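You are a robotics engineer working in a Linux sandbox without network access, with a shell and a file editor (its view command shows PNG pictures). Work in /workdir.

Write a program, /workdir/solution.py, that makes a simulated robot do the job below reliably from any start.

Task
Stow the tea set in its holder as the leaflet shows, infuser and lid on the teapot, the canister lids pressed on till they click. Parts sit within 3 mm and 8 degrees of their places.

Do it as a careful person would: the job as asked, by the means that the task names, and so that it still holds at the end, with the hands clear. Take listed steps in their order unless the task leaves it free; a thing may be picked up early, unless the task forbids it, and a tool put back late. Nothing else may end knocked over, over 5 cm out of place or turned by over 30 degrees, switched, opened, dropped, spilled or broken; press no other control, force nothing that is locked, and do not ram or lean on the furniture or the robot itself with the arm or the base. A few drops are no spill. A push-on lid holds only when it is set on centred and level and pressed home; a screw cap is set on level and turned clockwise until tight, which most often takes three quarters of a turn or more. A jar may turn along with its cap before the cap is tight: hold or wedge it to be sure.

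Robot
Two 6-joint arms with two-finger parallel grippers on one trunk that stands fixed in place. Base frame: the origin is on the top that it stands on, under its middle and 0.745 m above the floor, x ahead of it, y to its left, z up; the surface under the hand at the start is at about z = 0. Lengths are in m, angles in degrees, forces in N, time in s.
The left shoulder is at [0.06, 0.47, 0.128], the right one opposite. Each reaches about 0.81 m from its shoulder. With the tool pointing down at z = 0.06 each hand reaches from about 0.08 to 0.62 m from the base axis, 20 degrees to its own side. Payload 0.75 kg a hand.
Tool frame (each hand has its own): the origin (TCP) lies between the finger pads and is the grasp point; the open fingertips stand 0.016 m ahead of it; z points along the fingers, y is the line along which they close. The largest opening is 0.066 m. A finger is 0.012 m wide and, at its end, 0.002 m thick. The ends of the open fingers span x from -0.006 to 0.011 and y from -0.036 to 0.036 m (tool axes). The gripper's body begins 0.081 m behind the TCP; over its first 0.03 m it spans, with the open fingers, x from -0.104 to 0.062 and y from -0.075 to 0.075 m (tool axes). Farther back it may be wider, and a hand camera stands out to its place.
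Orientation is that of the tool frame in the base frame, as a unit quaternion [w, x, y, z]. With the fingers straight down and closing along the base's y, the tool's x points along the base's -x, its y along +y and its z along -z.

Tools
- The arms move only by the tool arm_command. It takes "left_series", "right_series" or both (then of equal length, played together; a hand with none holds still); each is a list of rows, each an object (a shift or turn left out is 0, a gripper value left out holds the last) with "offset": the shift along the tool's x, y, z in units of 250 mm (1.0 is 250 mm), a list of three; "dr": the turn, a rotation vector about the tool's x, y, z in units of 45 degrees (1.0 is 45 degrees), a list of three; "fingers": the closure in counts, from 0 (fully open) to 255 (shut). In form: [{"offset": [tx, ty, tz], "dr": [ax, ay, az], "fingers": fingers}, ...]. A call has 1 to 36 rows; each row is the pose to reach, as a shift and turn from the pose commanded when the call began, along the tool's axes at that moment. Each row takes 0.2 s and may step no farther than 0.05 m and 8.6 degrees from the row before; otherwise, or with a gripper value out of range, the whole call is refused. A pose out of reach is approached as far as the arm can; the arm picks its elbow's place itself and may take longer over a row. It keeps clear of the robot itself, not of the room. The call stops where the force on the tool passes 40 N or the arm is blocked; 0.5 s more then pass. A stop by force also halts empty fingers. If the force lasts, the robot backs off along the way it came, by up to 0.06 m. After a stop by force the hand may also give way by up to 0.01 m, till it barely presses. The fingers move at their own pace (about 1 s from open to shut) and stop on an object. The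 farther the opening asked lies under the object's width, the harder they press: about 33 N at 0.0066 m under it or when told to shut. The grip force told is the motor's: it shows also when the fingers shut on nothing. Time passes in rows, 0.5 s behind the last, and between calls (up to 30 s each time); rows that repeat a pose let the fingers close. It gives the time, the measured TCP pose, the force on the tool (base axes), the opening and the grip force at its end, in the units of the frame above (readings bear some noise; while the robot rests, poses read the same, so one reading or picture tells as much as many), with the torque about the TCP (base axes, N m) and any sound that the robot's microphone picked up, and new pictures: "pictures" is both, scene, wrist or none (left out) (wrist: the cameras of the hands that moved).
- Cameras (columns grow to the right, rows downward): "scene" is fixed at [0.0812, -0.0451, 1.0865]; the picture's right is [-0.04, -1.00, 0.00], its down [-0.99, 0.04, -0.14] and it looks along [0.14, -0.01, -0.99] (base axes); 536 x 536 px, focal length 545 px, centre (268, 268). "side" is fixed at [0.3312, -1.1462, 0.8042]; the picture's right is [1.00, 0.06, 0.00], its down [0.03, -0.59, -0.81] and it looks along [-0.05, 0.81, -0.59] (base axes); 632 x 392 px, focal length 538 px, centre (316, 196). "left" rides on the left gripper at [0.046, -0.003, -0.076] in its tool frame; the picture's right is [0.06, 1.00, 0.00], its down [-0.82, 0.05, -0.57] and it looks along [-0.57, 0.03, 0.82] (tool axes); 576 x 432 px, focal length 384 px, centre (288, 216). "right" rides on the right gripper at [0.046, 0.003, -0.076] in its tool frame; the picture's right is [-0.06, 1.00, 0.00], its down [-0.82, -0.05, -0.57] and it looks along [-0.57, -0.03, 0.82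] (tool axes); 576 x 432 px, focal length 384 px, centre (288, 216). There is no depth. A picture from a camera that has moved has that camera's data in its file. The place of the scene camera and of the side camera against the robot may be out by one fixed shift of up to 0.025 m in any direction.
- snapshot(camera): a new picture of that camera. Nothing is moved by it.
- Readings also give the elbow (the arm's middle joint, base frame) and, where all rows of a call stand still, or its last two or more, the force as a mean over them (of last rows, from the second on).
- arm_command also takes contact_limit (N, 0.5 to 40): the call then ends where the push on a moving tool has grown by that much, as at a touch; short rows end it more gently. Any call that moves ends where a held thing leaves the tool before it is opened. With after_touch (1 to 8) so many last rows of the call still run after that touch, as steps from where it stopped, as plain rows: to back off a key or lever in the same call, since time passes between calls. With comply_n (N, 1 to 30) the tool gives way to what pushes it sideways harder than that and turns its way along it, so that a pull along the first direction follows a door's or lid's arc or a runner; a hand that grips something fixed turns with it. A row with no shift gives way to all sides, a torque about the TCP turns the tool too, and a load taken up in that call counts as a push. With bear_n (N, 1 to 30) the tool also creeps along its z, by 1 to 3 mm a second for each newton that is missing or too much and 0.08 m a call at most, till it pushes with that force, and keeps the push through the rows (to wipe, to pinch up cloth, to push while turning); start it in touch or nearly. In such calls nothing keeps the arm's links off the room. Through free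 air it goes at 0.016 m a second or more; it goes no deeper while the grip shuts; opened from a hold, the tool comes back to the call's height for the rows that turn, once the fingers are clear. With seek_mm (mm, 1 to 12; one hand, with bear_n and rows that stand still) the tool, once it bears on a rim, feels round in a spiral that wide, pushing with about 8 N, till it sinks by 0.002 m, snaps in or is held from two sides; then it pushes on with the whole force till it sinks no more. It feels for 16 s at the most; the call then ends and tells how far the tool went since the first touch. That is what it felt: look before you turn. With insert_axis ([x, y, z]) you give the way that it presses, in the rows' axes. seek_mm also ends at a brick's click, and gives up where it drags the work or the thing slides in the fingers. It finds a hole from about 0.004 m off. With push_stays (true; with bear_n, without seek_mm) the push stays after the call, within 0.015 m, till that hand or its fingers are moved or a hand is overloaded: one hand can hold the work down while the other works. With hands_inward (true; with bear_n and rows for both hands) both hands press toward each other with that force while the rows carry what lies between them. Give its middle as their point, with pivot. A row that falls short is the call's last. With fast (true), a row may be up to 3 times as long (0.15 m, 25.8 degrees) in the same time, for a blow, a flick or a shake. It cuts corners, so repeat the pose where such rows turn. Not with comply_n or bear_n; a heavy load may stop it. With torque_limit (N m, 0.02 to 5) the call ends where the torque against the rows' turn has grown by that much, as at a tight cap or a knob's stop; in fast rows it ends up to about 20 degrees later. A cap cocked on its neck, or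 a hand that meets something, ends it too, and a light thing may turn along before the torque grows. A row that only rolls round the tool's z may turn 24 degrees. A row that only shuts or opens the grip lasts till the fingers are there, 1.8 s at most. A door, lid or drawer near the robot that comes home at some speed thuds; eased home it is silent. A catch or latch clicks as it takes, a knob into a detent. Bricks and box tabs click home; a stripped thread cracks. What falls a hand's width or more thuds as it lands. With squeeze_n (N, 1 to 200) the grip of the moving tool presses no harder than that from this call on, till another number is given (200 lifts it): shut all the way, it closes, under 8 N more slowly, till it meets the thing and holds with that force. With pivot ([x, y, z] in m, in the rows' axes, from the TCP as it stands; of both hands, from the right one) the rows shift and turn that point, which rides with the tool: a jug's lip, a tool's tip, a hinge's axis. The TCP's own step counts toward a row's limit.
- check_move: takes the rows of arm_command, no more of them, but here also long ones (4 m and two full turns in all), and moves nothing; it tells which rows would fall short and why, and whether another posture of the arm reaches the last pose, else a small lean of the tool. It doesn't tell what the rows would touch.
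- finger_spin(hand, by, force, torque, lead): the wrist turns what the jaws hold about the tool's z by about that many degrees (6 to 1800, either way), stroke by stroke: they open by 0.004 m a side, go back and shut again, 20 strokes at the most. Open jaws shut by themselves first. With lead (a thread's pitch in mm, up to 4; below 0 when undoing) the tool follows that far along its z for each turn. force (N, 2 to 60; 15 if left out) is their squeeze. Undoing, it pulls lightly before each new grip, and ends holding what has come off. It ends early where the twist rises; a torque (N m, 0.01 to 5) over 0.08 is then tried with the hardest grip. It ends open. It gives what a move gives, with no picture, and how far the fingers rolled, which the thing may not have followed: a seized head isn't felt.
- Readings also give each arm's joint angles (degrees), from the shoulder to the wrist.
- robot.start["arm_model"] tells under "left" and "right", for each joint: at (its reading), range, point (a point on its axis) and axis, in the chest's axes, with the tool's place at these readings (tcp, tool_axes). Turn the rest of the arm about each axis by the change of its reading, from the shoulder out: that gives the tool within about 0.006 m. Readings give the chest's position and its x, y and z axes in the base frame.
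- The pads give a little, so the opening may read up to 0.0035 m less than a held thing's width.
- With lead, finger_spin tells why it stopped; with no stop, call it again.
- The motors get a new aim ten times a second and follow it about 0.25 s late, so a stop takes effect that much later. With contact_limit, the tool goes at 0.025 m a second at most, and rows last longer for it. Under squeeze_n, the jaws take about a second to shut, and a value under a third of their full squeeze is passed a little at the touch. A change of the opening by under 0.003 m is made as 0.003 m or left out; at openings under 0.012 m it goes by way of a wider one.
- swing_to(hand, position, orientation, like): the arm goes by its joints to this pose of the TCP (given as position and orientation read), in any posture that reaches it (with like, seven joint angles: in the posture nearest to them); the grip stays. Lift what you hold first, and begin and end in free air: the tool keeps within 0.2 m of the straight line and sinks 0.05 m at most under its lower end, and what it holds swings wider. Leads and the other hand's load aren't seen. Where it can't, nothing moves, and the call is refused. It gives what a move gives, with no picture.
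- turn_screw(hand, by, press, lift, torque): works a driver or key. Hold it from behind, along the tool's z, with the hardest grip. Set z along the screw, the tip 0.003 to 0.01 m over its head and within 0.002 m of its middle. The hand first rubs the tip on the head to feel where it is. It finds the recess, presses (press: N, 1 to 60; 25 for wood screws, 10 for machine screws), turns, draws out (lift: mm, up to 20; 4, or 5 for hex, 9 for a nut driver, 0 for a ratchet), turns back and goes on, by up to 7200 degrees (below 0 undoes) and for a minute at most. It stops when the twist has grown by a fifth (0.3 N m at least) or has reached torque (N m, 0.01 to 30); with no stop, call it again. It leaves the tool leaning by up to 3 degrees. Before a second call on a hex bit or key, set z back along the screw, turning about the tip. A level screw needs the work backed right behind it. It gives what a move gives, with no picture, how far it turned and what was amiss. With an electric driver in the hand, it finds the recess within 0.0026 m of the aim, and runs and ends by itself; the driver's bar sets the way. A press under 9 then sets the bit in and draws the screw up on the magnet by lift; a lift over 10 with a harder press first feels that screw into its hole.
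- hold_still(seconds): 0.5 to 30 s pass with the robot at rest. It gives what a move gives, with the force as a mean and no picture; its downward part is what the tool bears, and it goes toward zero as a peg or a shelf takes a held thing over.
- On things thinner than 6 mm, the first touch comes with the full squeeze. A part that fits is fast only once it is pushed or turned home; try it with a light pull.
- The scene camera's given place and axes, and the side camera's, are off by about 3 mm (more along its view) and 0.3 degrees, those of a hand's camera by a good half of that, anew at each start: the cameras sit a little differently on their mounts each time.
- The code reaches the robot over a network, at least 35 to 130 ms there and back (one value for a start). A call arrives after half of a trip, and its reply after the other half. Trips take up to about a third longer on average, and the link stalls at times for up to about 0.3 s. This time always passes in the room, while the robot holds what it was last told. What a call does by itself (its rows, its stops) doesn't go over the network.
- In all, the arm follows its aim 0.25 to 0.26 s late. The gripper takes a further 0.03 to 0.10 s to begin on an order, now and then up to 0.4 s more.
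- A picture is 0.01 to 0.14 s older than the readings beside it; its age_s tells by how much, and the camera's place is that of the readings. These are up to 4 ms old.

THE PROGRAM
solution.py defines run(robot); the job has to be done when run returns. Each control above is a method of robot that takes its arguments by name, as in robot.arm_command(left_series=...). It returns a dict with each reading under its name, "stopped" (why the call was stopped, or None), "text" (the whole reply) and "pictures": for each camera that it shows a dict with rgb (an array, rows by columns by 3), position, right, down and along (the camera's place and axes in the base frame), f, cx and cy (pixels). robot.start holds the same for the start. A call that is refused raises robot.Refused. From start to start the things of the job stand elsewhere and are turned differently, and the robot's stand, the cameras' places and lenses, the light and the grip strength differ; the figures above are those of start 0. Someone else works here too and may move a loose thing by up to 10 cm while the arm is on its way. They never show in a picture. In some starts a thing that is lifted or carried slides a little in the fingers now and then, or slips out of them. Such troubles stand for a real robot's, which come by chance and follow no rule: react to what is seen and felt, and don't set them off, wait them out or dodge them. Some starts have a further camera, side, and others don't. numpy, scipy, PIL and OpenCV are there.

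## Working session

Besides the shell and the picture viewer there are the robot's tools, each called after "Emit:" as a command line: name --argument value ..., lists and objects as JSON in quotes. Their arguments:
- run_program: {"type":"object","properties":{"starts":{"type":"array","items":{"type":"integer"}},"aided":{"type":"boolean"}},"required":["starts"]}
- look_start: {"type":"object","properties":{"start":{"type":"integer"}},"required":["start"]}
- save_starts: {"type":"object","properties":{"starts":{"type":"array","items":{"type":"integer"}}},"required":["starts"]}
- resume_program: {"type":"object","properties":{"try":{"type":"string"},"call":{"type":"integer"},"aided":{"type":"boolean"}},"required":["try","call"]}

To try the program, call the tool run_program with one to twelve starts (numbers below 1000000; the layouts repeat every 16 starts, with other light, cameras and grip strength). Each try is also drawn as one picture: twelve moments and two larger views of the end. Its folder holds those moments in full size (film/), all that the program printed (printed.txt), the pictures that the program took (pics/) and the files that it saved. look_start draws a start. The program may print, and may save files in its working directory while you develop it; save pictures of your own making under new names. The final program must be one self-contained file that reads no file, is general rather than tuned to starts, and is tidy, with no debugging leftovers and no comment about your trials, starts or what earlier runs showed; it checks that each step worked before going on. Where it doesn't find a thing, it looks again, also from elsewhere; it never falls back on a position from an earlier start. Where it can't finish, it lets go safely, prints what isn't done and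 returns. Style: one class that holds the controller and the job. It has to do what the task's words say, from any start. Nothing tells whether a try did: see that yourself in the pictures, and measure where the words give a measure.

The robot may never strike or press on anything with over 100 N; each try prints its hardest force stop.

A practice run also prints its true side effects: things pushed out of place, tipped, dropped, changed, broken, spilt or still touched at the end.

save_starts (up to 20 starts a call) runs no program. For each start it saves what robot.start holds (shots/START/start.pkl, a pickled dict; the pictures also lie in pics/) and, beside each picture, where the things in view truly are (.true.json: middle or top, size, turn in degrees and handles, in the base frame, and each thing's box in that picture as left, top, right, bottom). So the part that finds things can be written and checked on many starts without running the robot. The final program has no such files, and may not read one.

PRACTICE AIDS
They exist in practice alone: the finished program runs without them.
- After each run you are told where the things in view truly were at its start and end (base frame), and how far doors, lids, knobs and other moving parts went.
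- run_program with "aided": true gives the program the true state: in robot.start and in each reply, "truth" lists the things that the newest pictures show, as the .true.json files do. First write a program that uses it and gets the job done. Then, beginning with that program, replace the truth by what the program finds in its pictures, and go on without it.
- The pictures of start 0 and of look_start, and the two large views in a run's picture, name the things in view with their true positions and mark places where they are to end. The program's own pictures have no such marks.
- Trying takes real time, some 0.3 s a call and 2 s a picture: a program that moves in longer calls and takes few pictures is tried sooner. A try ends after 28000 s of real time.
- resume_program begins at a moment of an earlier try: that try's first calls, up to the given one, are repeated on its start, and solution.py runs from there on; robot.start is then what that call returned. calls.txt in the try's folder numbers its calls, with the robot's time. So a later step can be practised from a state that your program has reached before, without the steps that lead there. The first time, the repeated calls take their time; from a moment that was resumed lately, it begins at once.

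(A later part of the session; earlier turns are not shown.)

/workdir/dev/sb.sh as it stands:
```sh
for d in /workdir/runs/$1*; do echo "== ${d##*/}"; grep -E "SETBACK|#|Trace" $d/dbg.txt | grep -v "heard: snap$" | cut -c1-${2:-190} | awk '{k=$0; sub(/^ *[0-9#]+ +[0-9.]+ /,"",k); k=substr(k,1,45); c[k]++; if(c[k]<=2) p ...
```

Emit:
run_program --starts '[18,35,36,38,101,106,53,34]' --aided true

```text
start 18: the program ran to its end; ended at 378 s after 186 calls; force stops 0; side effects: none; picture: runs/033_start18/film.png
truly, at the start (base frame, m): tea set holder middle [0.356, -0.001, 0.015], turned -89.0 degrees; tasting cup middle [0.146, 0.321, 0.018], turned -18.0 degrees; aroma cup middle [0.186, -0.063, 0.025], turned 170.0 degrees; tasting cup middle [0.113, -0.069, 0.018], turned -164.0 degrees; aroma cup middle [0.246, 0.402, 0.025], turned -147.0 degrees; tasting cup middle [0.032, -0.275, 0.018], turned 145.0 degrees; aroma cup middle [-0.013, -0.087, 0.025], turned -66.0 degrees; tasting cup middle [0.527, -0.327, 0.018], turned -51.0 degrees; aroma cup middle [0.236, -0.509, 0.025], turned 15.0 degrees; clay teapot middle [0.558, 0.293, 0.023], turned -5.0 degrees; tea infuser middle [0.19, 0.519, 0.019], turned -94.0 degrees; teapot lid middle [0.456, 0.231, 0.013], turned -123.0 degrees; tea pitcher middle [0.428, -0.229, 0.03], turned -94.0 degrees; black tea canister middle [0.414, -0.34, 0.03], turned 132.0 degrees; gold tea canister middle [0.27, -0.215, 0.03], turned -160.0 degrees; pair of tea tongs middle [0.056, 0.116, 0.008], turned -27.0 degrees
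truly, at the end (base frame, m): tea set holder middle [0.356, -0.001, 0.015], turned -89.0 degrees; tasting cup middle [0.146, 0.321, 0.018], turned -18.0 degrees; aroma cup middle [0.186, -0.063, 0.025], turned 170.0 degrees; tasting cup middle [0.113, -0.069, 0.018], turned -164.0 degrees; aroma cup middle [0.246, 0.402, 0.025], turned -147.0 degrees; tasting cup middle [0.032, -0.275, 0.018], turned 145.0 degrees; aroma cup middle [-0.013, -0.087, 0.025], turned -66.0 degrees; tasting cup middle [0.527, -0.327, 0.018], turned -51.0 degrees; aroma cup middle [0.236, -0.509, 0.025], turned 15.0 degrees; clay teapot middle [0.432, 0.045, 0.035], turned -90.0 degrees; tea infuser middle [0.434, 0.048, 0.048], turned 106.0 degrees; teapot lid middle [0.433, 0.047, 0.073], turned -138.0 degrees; tea pitcher middle [0.428, -0.229, 0.03], turned -94.0 degrees; black tea canister middle [0.414, -0.34, 0.03], turned 132.0 degrees; gold tea canister middle [0.27, -0.215, 0.03], turned -160.0 degrees; pair of tea tongs middle [0.056, 0.116, 0.008], turned -27.0 degrees

start 35: the program ran to its end; ended at 292 s after 173 calls; force stops 0; side effects: none; picture: runs/033_start35/film.png
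truly, at the start (base frame, m): tea set holder middle [0.366, 0.047, 0.015], turned -86.0 degrees; tasting cup middle [0.085, 0.162, 0.018], turned -155.0 degrees; aroma cup middle [0.178, 0.361, 0.025], turned 100.0 degrees; tasting cup middle [0.078, -0.102, 0.018], turned -114.0 degrees; aroma cup middle [0.288, 0.259, 0.025], turned 65.0 degrees; tasting cup middle [0.315, -0.304, 0.018], turned -145.0 degrees; aroma cup middle [0.254, -0.19, 0.025], turned -14.0 degrees; tasting cup middle [0.466, -0.176, 0.018], turned 116.0 degrees; aroma cup middle [0.254, -0.374, 0.025], turned 107.0 degrees; clay teapot middle [0.343, 0.337, 0.023], turned -12.0 degrees; tea infuser middle [0.448, 0.316, 0.019], turned -117.0 degrees; teapot lid middle [0.247, 0.438, 0.013], turned -124.0 degrees; tea pitcher middle [0.472, -0.27, 0.03], turned 108.0 degrees; black tea canister middle [0.242, -0.454, 0.03], turned -14.0 degrees; gold tea canister middle [0.329, -0.211, 0.03], turned -84.0 degrees; pair of tea tongs middle [-0.001, 0.216, 0.008], turned 114.0 degrees
truly, at the end (base frame, m): tea set holder middle [0.366, 0.047, 0.015], turned -86.0 degrees; tasting cup middle [0.085, 0.162, 0.018], turned -155.0 degrees; aroma cup middle [0.178, 0.361, 0.025], turned 100.0 degrees; tasting cup middle [0.078, -0.102, 0.018], turned -114.0 degrees; aroma cup middle [0.288, 0.259, 0.025], turned 65.0 degrees; tasting cup middle [0.315, -0.304, 0.018], turned -145.0 degrees; aroma cup middle [0.254, -0.19, 0.025], turned -14.0 degrees; tasting cup middle [0.466, -0.176, 0.018], turned 116.0 degrees; aroma cup middle [0.254, -0.374, 0.025], turned 107.0 degrees; clay teapot middle [0.439, 0.097, 0.035], turned -86.0 degrees; tea infuser middle [0.438, 0.099, 0.048], turned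 -136.0 degrees; teapot lid middle [0.439, 0.1, 0.073], turned -150.0 degrees; tea pitcher middle [0.472, -0.27, 0.03], turned 108.0 degrees; black tea canister middle [0.242, -0.454, 0.03], turned -14.0 degrees; gold tea canister middle [0.329, -0.211, 0.03], turned -84.0 degrees; pair of tea tongs middle [-0.001, 0.216, 0.008], turned 114.0 degrees

start 36: the program ran to its end; ended at 271 s after 156 calls; force stops 0; side effects: none; picture: runs/033_start36/film.png
truly, at the start (base frame, m): tea set holder middle [0.36, -0.038, 0.015], turned -90.0 degrees; tasting cup middle [0.148, 0.295, 0.018], turned -165.0 degrees; aroma cup middle [0.109, 0.219, 0.025], turned 19.0 degrees; tasting cup middle [0.462, 0.415, 0.018], turned -153.0 degrees; aroma cup middle [0.131, 0.09, 0.025], turned 5.0 degrees; tasting cup middle [0.117, -0.083, 0.018], turned -131.0 degrees; aroma cup middle [0.427, -0.268, 0.025], turned 28.0 degrees; tasting cup middle [0.126, -0.328, 0.018], turned 67.0 degrees; aroma cup middle [0.33, -0.521, 0.025], turned -36.0 degrees; clay teapot middle [0.321, 0.229, 0.023], turned -11.0 degrees; tea infuser middle [0.222, 0.306, 0.019], turned -176.0 degrees; teapot lid middle [0.4, 0.321, 0.013], turned -88.0 degrees; tea pitcher middle [0.226, -0.302, 0.03], turned 6.0 degrees; black tea canister middle [0.324, -0.343, 0.03], turned 116.0 degrees; gold tea canister middle [0.478, -0.36, 0.03], turned 166.0 degrees; pair of tea tongs middle [0.195, -0.029, 0.008], turned -104.0 degrees
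truly, at the end (base frame, m): tea set holder middle [0.36, -0.038, 0.015], turned -90.0 degrees; tasting cup middle [0.148, 0.295, 0.018], turned -165.0 degrees; aroma cup middle [0.109, 0.219, 0.025], turned 19.0 degrees; tasting cup middle [0.462, 0.415, 0.018], turned -153.0 degrees; aroma cup middle [0.131, 0.09, 0.025], turned 5.0 degrees; tasting cup middle [0.117, -0.083, 0.018], turned -131.0 degrees; aroma cup middle [0.427, -0.268, 0.025], turned 28.0 degrees; tasting cup middle [0.126, -0.328, 0.018], turned 67.0 degrees; aroma cup middle [0.33, -0.521, 0.025], turned -36.0 degrees; clay teapot middle [0.436, 0.009, 0.035], turned -91.0 degrees; tea infuser middle [0.437, 0.013, 0.048], turned 168.0 degrees; teapot lid middle [0.437, 0.012, 0.073], turned -118.0 degrees; tea pitcher middle [0.226, -0.302, 0.03], turned 6.0 degrees; black tea canister middle [0.324, -0.343, 0.03], turned 116.0 degrees; gold tea canister middle [0.478, -0.36, 0.03], turned 166.0 degrees; pair of tea tongs middle [0.195, -0.029, 0.008], turned -104.0 degrees

start 38: the program ran to its end; ended at 224 s after 130 calls; force stops 0; side effects: none; picture: runs/033_start38/film.png
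truly, at the start (base frame, m): tea set holder middle [0.353, 0.036, 0.015], turned -96.0 degrees; tasting cup middle [0.234, 0.284, 0.018], turned 124.0 degrees; aroma cup middle [0.146, 0.284, 0.025], turned -70.0 degrees; tasting cup middle [0.101, 0.183, 0.018], turned 75.0 degrees; aroma cup middle [0.272, 0.362, 0.025], turned 59.0 degrees; tasting cup middle [0.013, -0.314, 0.018], turned 141.0 degrees; aroma cup middle [0.192, -0.2, 0.025], turned 145.0 degrees; tasting cup middle [0.109, -0.22, 0.018], turned -142.0 degrees; aroma cup middle [0.124, 0.014, 0.025], turned -173.0 degrees; clay teapot middle [0.383, 0.33, 0.023], turned 28.0 degrees; tea infuser middle [0.225, 0.462, 0.019], turned -149.0 degrees; teapot lid middle [0.368, 0.431, 0.013], turned -56.0 degrees; tea pitcher middle [0.114, -0.09, 0.03], turned 79.0 degrees; black tea canister middle [0.218, -0.448, 0.03], turned 159.0 degrees; gold tea canister middle [0.265, -0.275, 0.03], turned -171.0 degrees; pair of tea tongs middle [0.179, 0.041, 0.008], turned -85.0 degrees
truly, at the end (base frame, m): tea set holder middle [0.353, 0.036, 0.015], turned -96.0 degrees; tasting cup middle [0.234, 0.284, 0.018], turned 124.0 degrees; aroma cup middle [0.146, 0.284, 0.025], turned -70.0 degrees; tasting cup middle [0.101, 0.183, 0.018], turned 75.0 degrees; aroma cup middle [0.272, 0.362, 0.025], turned 59.0 degrees; tasting cup middle [0.013, -0.314, 0.018], turned 141.0 degrees; aroma cup middle [0.192, -0.2, 0.025], turned 145.0 degrees; tasting cup middle [0.109, -0.22, 0.018], turned -142.0 degrees; aroma cup middle [0.124, 0.014, 0.025], turned -173.0 degrees; clay teapot middle [0.434, 0.072, 0.035], turned -97.0 degrees; tea infuser middle [0.434, 0.074, 0.048], turned 159.0 degrees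; teapot lid middle [0.435, 0.074, 0.073], turned -107.0 degrees; tea pitcher middle [0.114, -0.09, 0.03], turned 79.0 degrees; black tea canister middle [0.218, -0.448, 0.03], turned 159.0 degrees; gold tea canister middle [0.265, -0.275, 0.03], turned -171.0 degrees; pair of tea tongs middle [0.179, 0.041, 0.008], turned -85.0 degrees

start 101: the program ran to its end; ended at 503 s after 240 calls; force stops 0; side effects: none; picture: runs/033_start101/film.png
truly, at the start (base frame, m): tea set holder middle [0.377, -0.088, 0.015], turned -91.0 degrees; tasting cup middle [0.11, 0.193, 0.018], turned 13.0 degrees; aroma cup middle [0.2, -0.023, 0.025], turned -59.0 degrees; tasting cup middle [0.292, 0.153, 0.018], turned 30.0 degrees; aroma cup middle [0.421, 0.148, 0.025], turned -130.0 degrees; tasting cup middle [0.376, -0.592, 0.018], turned -136.0 degrees; aroma cup middle [0.336, -0.352, 0.025], turned -115.0 degrees; tasting cup middle [0.029, -0.279, 0.018], turned 88.0 degrees; aroma cup middle [0.273, -0.316, 0.025], turned 94.0 degrees; clay teapot middle [0.209, 0.433, 0.023], turned 44.0 degrees; tea infuser middle [0.251, 0.256, 0.019], turned 175.0 degrees; teapot lid middle [0.453, 0.26, 0.013], turned -166.0 degrees; tea pitcher middle [0.201, -0.184, 0.03], turned 82.0 degrees; black tea canister middle [0.183, -0.258, 0.03], turned 124.0 degrees; gold tea canister middle [0.537, -0.396, 0.03], turned -88.0 degrees; pair of tea tongs middle [0.143, 0.077, 0.008], turned 161.0 degrees
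truly, at the end (base frame, m): tea set holder middle [0.377, -0.088, 0.015], turned -91.0 degrees; tasting cup middle [0.11, 0.193, 0.018], turned 13.0 degrees; aroma cup middle [0.2, -0.023, 0.025], turned -59.0 degrees; tasting cup middle [0.292, 0.153, 0.018], turned 30.0 degrees; aroma cup middle [0.421, 0.148, 0.025], turned -130.0 degrees; tasting cup middle [0.376, -0.592, 0.018], turned -136.0 degrees; aroma cup middle [0.336, -0.352, 0.025], turned -115.0 degrees; tasting cup middle [0.029, -0.279, 0.018], turned 88.0 degrees; aroma cup middle [0.273, -0.316, 0.025], turned 94.0 degrees; clay teapot middle [0.453, -0.044, 0.035], turned -90.0 degrees; tea infuser middle [0.452, -0.039, 0.048], turned -60.0 degrees; teapot lid middle [0.451, -0.039, 0.073], turned -151.0 degrees; tea pitcher middle [0.201, -0.184, 0.03], turned 82.0 degrees; black tea canister middle [0.183, -0.258, 0.03], turned 124.0 degrees; gold tea canister middle [0.537, -0.396, 0.03], turned -88.0 degrees; pair of tea tongs middle [0.143, 0.077, 0.008], turned 161.0 degrees

start 106: the program ran to its end; ended at 234 s after 134 calls; force stops 0; side effects: none; picture: runs/033_start106/film.png
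truly, at the start (base frame, m): tea set holder middle [0.347, 0.02, 0.015], turned -90.0 degrees; tasting cup middle [0.28, 0.399, 0.018], turned -83.0 degrees; aroma cup middle [0.121, 0.208, 0.025], turned -97.0 degrees; tasting cup middle [0.166, 0.047, 0.018], turned -129.0 degrees; aroma cup middle [0.322, 0.337, 0.025], turned 95.0 degrees; tasting cup middle [0.288, -0.504, 0.018], turned -135.0 degrees; aroma cup middle [0.393, -0.266, 0.025], turned 60.0 degrees; tasting cup middle [0.299, -0.273, 0.018], turned 99.0 degrees; aroma cup middle [0.19, -0.408, 0.025], turned -54.0 degrees; clay teapot middle [0.488, 0.371, 0.023], turned -47.0 degrees; tea infuser middle [0.215, 0.488, 0.019], turned 134.0 degrees; teapot lid middle [0.404, 0.259, 0.013], turned 46.0 degrees; tea pitcher middle [0.078, -0.335, 0.03], turned 45.0 degrees; black tea canister middle [0.096, -0.125, 0.03], turned 91.0 degrees; gold tea canister middle [0.556, -0.292, 0.03], turned 145.0 degrees; pair of tea tongs middle [0.026, 0.211, 0.008], turned 65.0 degrees
truly, at the end (base frame, m): tea set holder middle [0.347, 0.02, 0.015], turned -90.0 degrees; tasting cup middle [0.28, 0.399, 0.018], turned -83.0 degrees; aroma cup middle [0.121, 0.208, 0.025], turned -97.0 degrees; tasting cup middle [0.166, 0.047, 0.018], turned -129.0 degrees; aroma cup middle [0.322, 0.337, 0.025], turned 95.0 degrees; tasting cup middle [0.288, -0.504, 0.018], turned -135.0 degrees; aroma cup middle [0.393, -0.266, 0.025], turned 60.0 degrees; tasting cup middle [0.299, -0.273, 0.018], turned 99.0 degrees; aroma cup middle [0.19, -0.408, 0.025], turned -54.0 degrees; clay teapot middle [0.423, 0.065, 0.035], turned -90.0 degrees; tea infuser middle [0.422, 0.069, 0.048], turned 148.0 degrees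; teapot lid middle [0.422, 0.07, 0.073], turned 31.0 degrees; tea pitcher middle [0.078, -0.335, 0.03], turned 45.0 degrees; black tea canister middle [0.096, -0.125, 0.03], turned 91.0 degrees; gold tea canister middle [0.556, -0.292, 0.03], turned 145.0 degrees; pair of tea tongs middle [0.026, 0.211, 0.008], turned 65.0 degrees

start 53: the program ran to its end; ended at 274 s after 150 calls; force stops 0; side effects: none; picture: runs/033_start53/film.png
truly, at the start (base frame, m): tea set holder middle [0.377, -0.088, 0.015], turned -91.0 degrees; tasting cup middle [0.11, 0.193, 0.018], turned 13.0 degrees; aroma cup middle [0.2, -0.024, 0.025], turned -59.0 degrees; tasting cup middle [0.292, 0.153, 0.018], turned 30.0 degrees; aroma cup middle [0.421, 0.148, 0.025], turned -130.0 degrees; tasting cup middle [0.376, -0.592, 0.018], turned -136.0 degrees; aroma cup middle [0.336, -0.352, 0.025], turned -115.0 degrees; tasting cup middle [0.029, -0.279, 0.018], turned 88.0 degrees; aroma cup middle [0.272, -0.316, 0.025], turned 94.0 degrees; clay teapot middle [0.209, 0.432, 0.023], turned 44.0 degrees; tea infuser middle [0.251, 0.256, 0.019], turned 175.0 degrees; teapot lid middle [0.453, 0.26, 0.013], turned -166.0 degrees; tea pitcher middle [0.201, -0.184, 0.03], turned 82.0 degrees; black tea canister middle [0.183, -0.258, 0.03], turned 124.0 degrees; gold tea canister middle [0.536, -0.396, 0.03], turned -88.0 degrees; pair of tea tongs middle [0.143, 0.077, 0.008], turned 161.0 degrees
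truly, at the end (base frame, m): tea set holder middle [0.377, -0.088, 0.015], turned -91.0 degrees; tasting cup middle [0.11, 0.193, 0.018], turned 13.0 degrees; aroma cup middle [0.2, -0.024, 0.025], turned -59.0 degrees; tasting cup middle [0.292, 0.153, 0.018], turned 30.0 degrees; aroma cup middle [0.421, 0.148, 0.025], turned -130.0 degrees; tasting cup middle [0.376, -0.592, 0.018], turned -136.0 degrees; aroma cup middle [0.336, -0.352, 0.025], turned -115.0 degrees; tasting cup middle [0.029, -0.279, 0.018], turned 88.0 degrees; aroma cup middle [0.272, -0.316, 0.025], turned 94.0 degrees; clay teapot middle [0.454, -0.045, 0.035], turned -91.0 degrees; tea infuser middle [0.454, -0.041, 0.048], turned -137.0 degrees; teapot lid middle [0.453, -0.042, 0.073], turned -152.0 degrees; tea pitcher middle [0.201, -0.184, 0.03], turned 82.0 degrees; black tea canister middle [0.183, -0.258, 0.03], turned 124.0 degrees; gold tea canister middle [0.536, -0.396, 0.03], turned -88.0 degrees; pair of tea tongs middle [0.143, 0.077, 0.008], turned 161.0 degrees

start 34: the program ran to its end; ended at 331 s after 183 calls; force stops 0; side effects: none; picture: runs/033_start34/film.png
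truly, at the start (base frame, m): tea set holder middle [0.356, -0.001, 0.015], turned -89.0 degrees; tasting cup middle [0.146, 0.321, 0.018], turned -18.0 degrees; aroma cup middle [0.186, -0.063, 0.025], turned 170.0 degrees; tasting cup middle [0.113, -0.069, 0.018], turned -164.0 degrees; aroma cup middle [0.246, 0.402, 0.025], turned -147.0 degrees; tasting cup middle [0.032, -0.275, 0.018], turned 145.0 degrees; aroma cup middle [-0.013, -0.087, 0.025], turned -66.0 degrees; tasting cup middle [0.527, -0.327, 0.018], turned -51.0 degrees; aroma cup middle [0.236, -0.509, 0.025], turned 15.0 degrees; clay teapot middle [0.558, 0.293, 0.023], turned -5.0 degrees; tea infuser middle [0.19, 0.519, 0.019], turned -94.0 degrees; teapot lid middle [0.456, 0.231, 0.013], turned -123.0 degrees; tea pitcher middle [0.428, -0.229, 0.03], turned -94.0 degrees; black tea canister middle [0.414, -0.34, 0.03], turned 132.0 degrees; gold tea canister middle [0.27, -0.215, 0.03], turned -160.0 degrees; pair of tea tongs middle [0.056, 0.116, 0.008], turned -27.0 degrees
truly, at the end (base frame, m): tea set holder middle [0.356, -0.001, 0.015], turned -89.0 degrees; tasting cup middle [0.146, 0.321, 0.018], turned -18.0 degrees; aroma cup middle [0.186, -0.063, 0.025], turned 170.0 degrees; tasting cup middle [0.113, -0.069, 0.018], turned -164.0 degrees; aroma cup middle [0.246, 0.402, 0.025], turned -147.0 degrees; tasting cup middle [0.032, -0.275, 0.018], turned 145.0 degrees; aroma cup middle [-0.013, -0.087, 0.025], turned -66.0 degrees; tasting cup middle [0.527, -0.327, 0.018], turned -51.0 degrees; aroma cup middle [0.236, -0.509, 0.025], turned 15.0 degrees; clay teapot middle [0.431, 0.045, 0.035], turned -89.0 degrees; tea infuser middle [0.432, 0.047, 0.048],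 turned 103.0 degrees; teapot lid middle [0.432, 0.048, 0.073], turned -147.0 degrees; tea pitcher middle [0.428, -0.229, 0.03], turned -94.0 degrees; black tea canister middle [0.414, -0.34, 0.03], turned 132.0 degrees; gold tea canister middle [0.27, -0.215, 0.03], turned -160.0 degrees; pair of tea tongs middle [0.056, 0.116, 0.008], turned -27.0 degrees
```

```bash
cd /workdir; python dev/stack.py 033; sh dev/sb.sh 033 120
```

```text
33_start101 [-0.5 -0.8] [-1.5  1.8] [-2.5  1.8] | [ 1.1  0.3] [ 0.8 -0.6]>[ 1.4 -0.5] | [-1.1  0.4] [-0.9 -0.1]>[-0.9 -0.3] | [-1.5  0.9] [ 0.3 -0.5]>[ 0.3 -0.5]
33_start106 [-0.  -0.6] [-1.  1.] [-1.  2.] | [-0.2 -0.5] [-0.1  0.1]>[-0.5 -0.2] | [ 0.   0.6] [-1.5  0.3]>[ 0.1  0.8] | [-0.1  1.4] [-0.9  0.3]>[-0.6  0.5]
033_start18 [ 0.5 -0.4] [ 2.5  0.2] [ 1.5 -0.8] | [-1.   0.6] [ 0.2  1.2]>[-0.3  1.6] | [ 2.   0.5] [-1.3  1.1]>[ 1.1  1.8] | [ 2.2 -0.8] [ 0.2  0.3]>[ 0.7  0.4]
033_start34 [-0.5 -0.4] [ 0.5 -0.8] [ 0.5  0.2] | [-1.9 -0.6] [-1.9  0.4]>[-1.1  0.1] | [-0.1 -0.2] [-0.7 -0.2]>[ 0.5 -0.2] | [ 1.9 -0.7] [ 0.8  1.4]>[ 0.9  1. ]
033_start35 [ 0.6 -1.3] [-0.2 -1.6] [ 0.8 -0.7] | [-0.  -0.1] [-0.  -0.2]>[ 0.1 -0.4] | [-0.7 -1. ] [-0.4 -1.2]>[ 0.7 -1.1] | [-0.3 -2.5] [ 1.4 -0.2]>[ 1.4 -1.1]
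033_start36 [ 0.2  1.1] [ 1.2  2.7] [ 1.2  1.7] | [-2.4  0.1] [-2.6  0.5]>[-0.8  0.8] | [ 1.2  2. ] [ 1.3  1.4]>[ 0.2  1.3] | [ 0.9  0.7] [-0.1 -0.3]>[-0.1 -0.3]
033_start38 [ 0.5 -0.8] [ 0.3 -1.2] [ 1.3 -1.1] | [-0.4  0.4] [ 1.2  0.3]>[ 0.3  0.1] | [ 0.1 -0.9] [-0.3 -0.1]>[ 0.3 -0.3] | [ 0.1 -0.8] [ 0.5 -0.3]>[ 1.3 -0.3]
033_start53 [ 0.5 -1.7] [ 0.4 -0.1] [-0.5 -1.1] | [ 1.3  0.1] [ 0.7  1. ]>[ 1.2  0. ] | [ 0.1 -0. ] [-0.1  0.8]>[ 0.1  0.6] | [ 0.4 -1.8] [ 0.3 -0.6]>[ 1.3 -0.5]
mean [ 0.2 -0.6  0.3  0.2  0.1  0.2  0.1  0.9 -0.1  0. ]
std  [ 0.4  0.8  1.2  1.4  1.3  1.3  1.1  1.1  0.8  0.9]
radius median [ 0.9  1.5  1.7  1.7  1. ] max [ 1.8  3.   3.1  2.8  1.4] 8
== 033_start101
   # 117 arm_command stopped in row 6 (left hand): the held thing left the tool; the commanded pose is now the measured 
 117  220.3 SETBACK the left arm was stopped: stopped in row 6 (left hand): the held thing left the tool; the commanded 
   # 149 arm_command left hand out of reach, approached as far as the arm can: row 15 (row 15: the arm would meet the ro
 149  332.0 SETBACK the left arm was stopped: out of reach
   # 152 arm_command left hand out of reach, approached as far as the arm can: row 4 (row 4: the arm would meet the robo
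 152  335.9 SETBACK the left arm was stopped: out of reach
== 033_start106
== 033_start18
 157  337.5 SETBACK the teapot lid is not where it was
== 033_start34
 147  282.0 SETBACK the teapot lid is not where it was
== 033_start35
  94  180.5 SETBACK the infuser is not where it was
 145  254.9 SETBACK the teapot lid does not sit right
== 033_start36
   # 69 arm_command stopped in row 9 (left hand): the held thing left the tool; the commanded pose is now the measured o
  69  131.4 SETBACK the left arm was stopped: stopped in row 9 (left hand): the held thing left the tool; the commanded 
== 033_start38
== 033_start53
  67  146.9 SETBACK the teapot is not where it was
```

```bash
cd /workdir; ls; wc -l src/*.py; cat src/i_job.py
```

```text
dev
mont.py
pics
runs
shots
solution.py
src
src_021
src_022
src_025
src_027
src_030
src_032
start0
tt.py
v
   235 src/a_geometry.py
   138 src/b_shapes.py
   149 src/c_edges.py
   119 src/d_kinds.py
   152 src/e_room.py
   232 src/f_finding.py
   466 src/g_class.py
   389 src/h_handling.py
   141 src/i_job.py
     4 src/z_run.py
  2025 total

    # -------------------------------------------------------------------------------------- job

    def search(self, kind, height):
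        """Sweeps the table till no part of this kind is missing. Once a thing has fallen, any may lie on its side."""
        for thing in [thing for thing in self.loose_things() if thing.kind in self.surplus()]:
            self.last_seen.setdefault(kind, thing.pose[:3, 3])
            self.forget(thing)
        examined = []
        for view in self.sweep(height, self.last_seen.get(kind)):
            self.take_stock(view)
            for thing in itertools.chain(self.loose_things(kind), self.strays(view, kind) if self.fallen else ()):
                if thing.doubtful:
                    middle = middle_of(kind, thing.pose)
                    self.things = [other for other in self.things if other is not thing]
                    if all(norm(middle - spot) > 0.02 for spot in examined):
                        examined.append(middle)
                        self.things.append(thing)
                        self.examine(thing)
                if kind not in self.missing() and not any(other.doubtful for other in self.loose_things(kind)):
                    return
        self.fallen.add(kind)

    def find(self, name):
        """A loose thing for this place, first one that is not standing on the table. A missing one is searched for."""
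        kind = PLACES[name].kind
        for thing in self.loose_things(kind):
            if thing.doubtful and not self.beneath(thing.pose):
                self.examine(thing)
        for height in (0.2, 0.25, 0.16):
            if kind in self.missing():
                self.search(kind, height)
        if not self.loose_things(kind):
            raise Lost(f"the {kind} is nowhere to be seen")
        return min(self.loose_things(kind), key=lambda thing: (
            2 - thing.pose[1, 3] if stands_on_table(thing) else apart(thing.pose, self.seat_of(name))))

    def recover(self):
        """After a setback: gets the arms in step, stands down what is still held and lifts the hands."""
        for arm in self.arms.values():
            if not arm.in_step:
                self.get_in_step(arm)
            if arm.held:
                self.set_fingers(arm, 0)
                arm.held.pose = self.tool(arm) @ arm.grip
                if arm.width < 0.4 * arm.hold.width:
                    self.forget(arm.held, fallen=True)
                    arm.held = None
            if not arm.parked:
                with suppress(NoWay):
                    self.glide(arm, lifted(arm, self.tool(arm), np.clip(0.13 - self.tool(arm)[2, 3], 0.005, 0.06)))
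            if arm.held and self.attempt < 7:
                self.set_down(arm, self.spot_for_held(arm))
            elif arm.held:
                self.let_go(arm)

    def let_go(self, arm):
        """The last resort with a thing that cannot be set down properly: lowers it till it touches and lets go."""
        with suppress(Setback):
            self.play(arm, straight(arm.aim, raised(arm.aim, -arm.aim[2, 3])), contact_limit=10)
        arm.held.pose = self.tool(arm) @ arm.grip
        self.forget(arm.held, fallen=True)
        arm.held = None
        self.get_in_step(arm)
        self.set_fingers(arm, loose(arm.hold))
        self.glide(arm, lifted(arm, self.tool(arm), 0.07))

    def spot_for_held(self, arm):
        """Where the held thing can be set down: upright, or else as it hangs under the hand."""
        thing, room, grip = arm.held, self.room(), inv(arm.grip)
        for rotation in (np.eye(3), pointing_down(0) @ arm.grip[:3, :3]):
            for spot in self.free_spots(thing, BEFORE_ARM[arm.hand]):
                poses = [resting(thing.kind, spot, about_z(turn * DEG) @ rotation) for turn in range(0, 360, 20)]
                efforts = [self.effort(arm, room, stations(KINDS[thing.kind], pose, grip, HOVER), loose(arm.hold))
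                           for pose in poses]
                if min(efforts) < 5 + self.attempt:
                    return poses[np.argmin(efforts)]
        raise Setback(f"there is no room to set the {thing.kind} down")

    def stow(self, name):
        """Takes one part to its place, by way of spots on the table where need be."""
        for _ in range(5):
            thing = self.find(name)
            thing.doubtful = self.attempt >= 3
            plan = self.route(thing, name)
            self.trace("plan", name, thing, plan)
            here = self.rehearse(plan) if name == "tongs" and not plan.aside else plan.goal
            self.pick(thing, plan)
            if not plan.aside:
                return self.put(plan.arm, name, plan.goal, here)
            self.set_down(plan.arm, plan.goal)
        raise Setback(f"the {name} gets no nearer to its place")

    def withdraw(self):
        for arm in self.arms.values():
            self.park(arm)

    def persist(self, step, *what):
        """Does a step, and after a setback recovers and tries again. Tells whether the step is done."""
        self.tried = []
        for self.attempt in range(10):
            try:
                if self.trouble:
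                    self.recover()
                self.trouble = None
                step(*what)
                return True
            except (Setback, self.robot.Refused) as setback:
                self.trace("setback", setback)
                self.trouble = setback
                if isinstance(setback, Lost):
                    break
        print(f"Gave up a step: {self.trouble}.")
        return False

    def undone(self):
        return [name for name in PLACES if not self.thing_at(name)]

    def uppermost(self):
        """The placed things with nothing on them, sorted by the hand that put them there."""
        covered = [PLACES[thing.place].on for thing in self.placed_things()]
        return sorted((thing for thing in self.placed_things() if thing.place not in covered),
                      key=lambda thing: thing.lookout[0].hand)

    def run(self):
        if self.persist(self.get_bearings):
            self.persist(self.find_wall)
            self.persist(self.survey)
            for _ in range(3):
                for name in self.undone():
                    if PLACES[name].on not in self.undone():
                        self.persist(self.stow, name)
                for thing in self.uppermost():
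                    self.persist(self.review, thing)
                if not self.undone():
                    break
        self.persist(self.withdraw)
        print(f"Not done: {', '.join(self.undone())}." if self.undone() else "The tea set is stowed.")

    def trace(self, *what):
        pass
```

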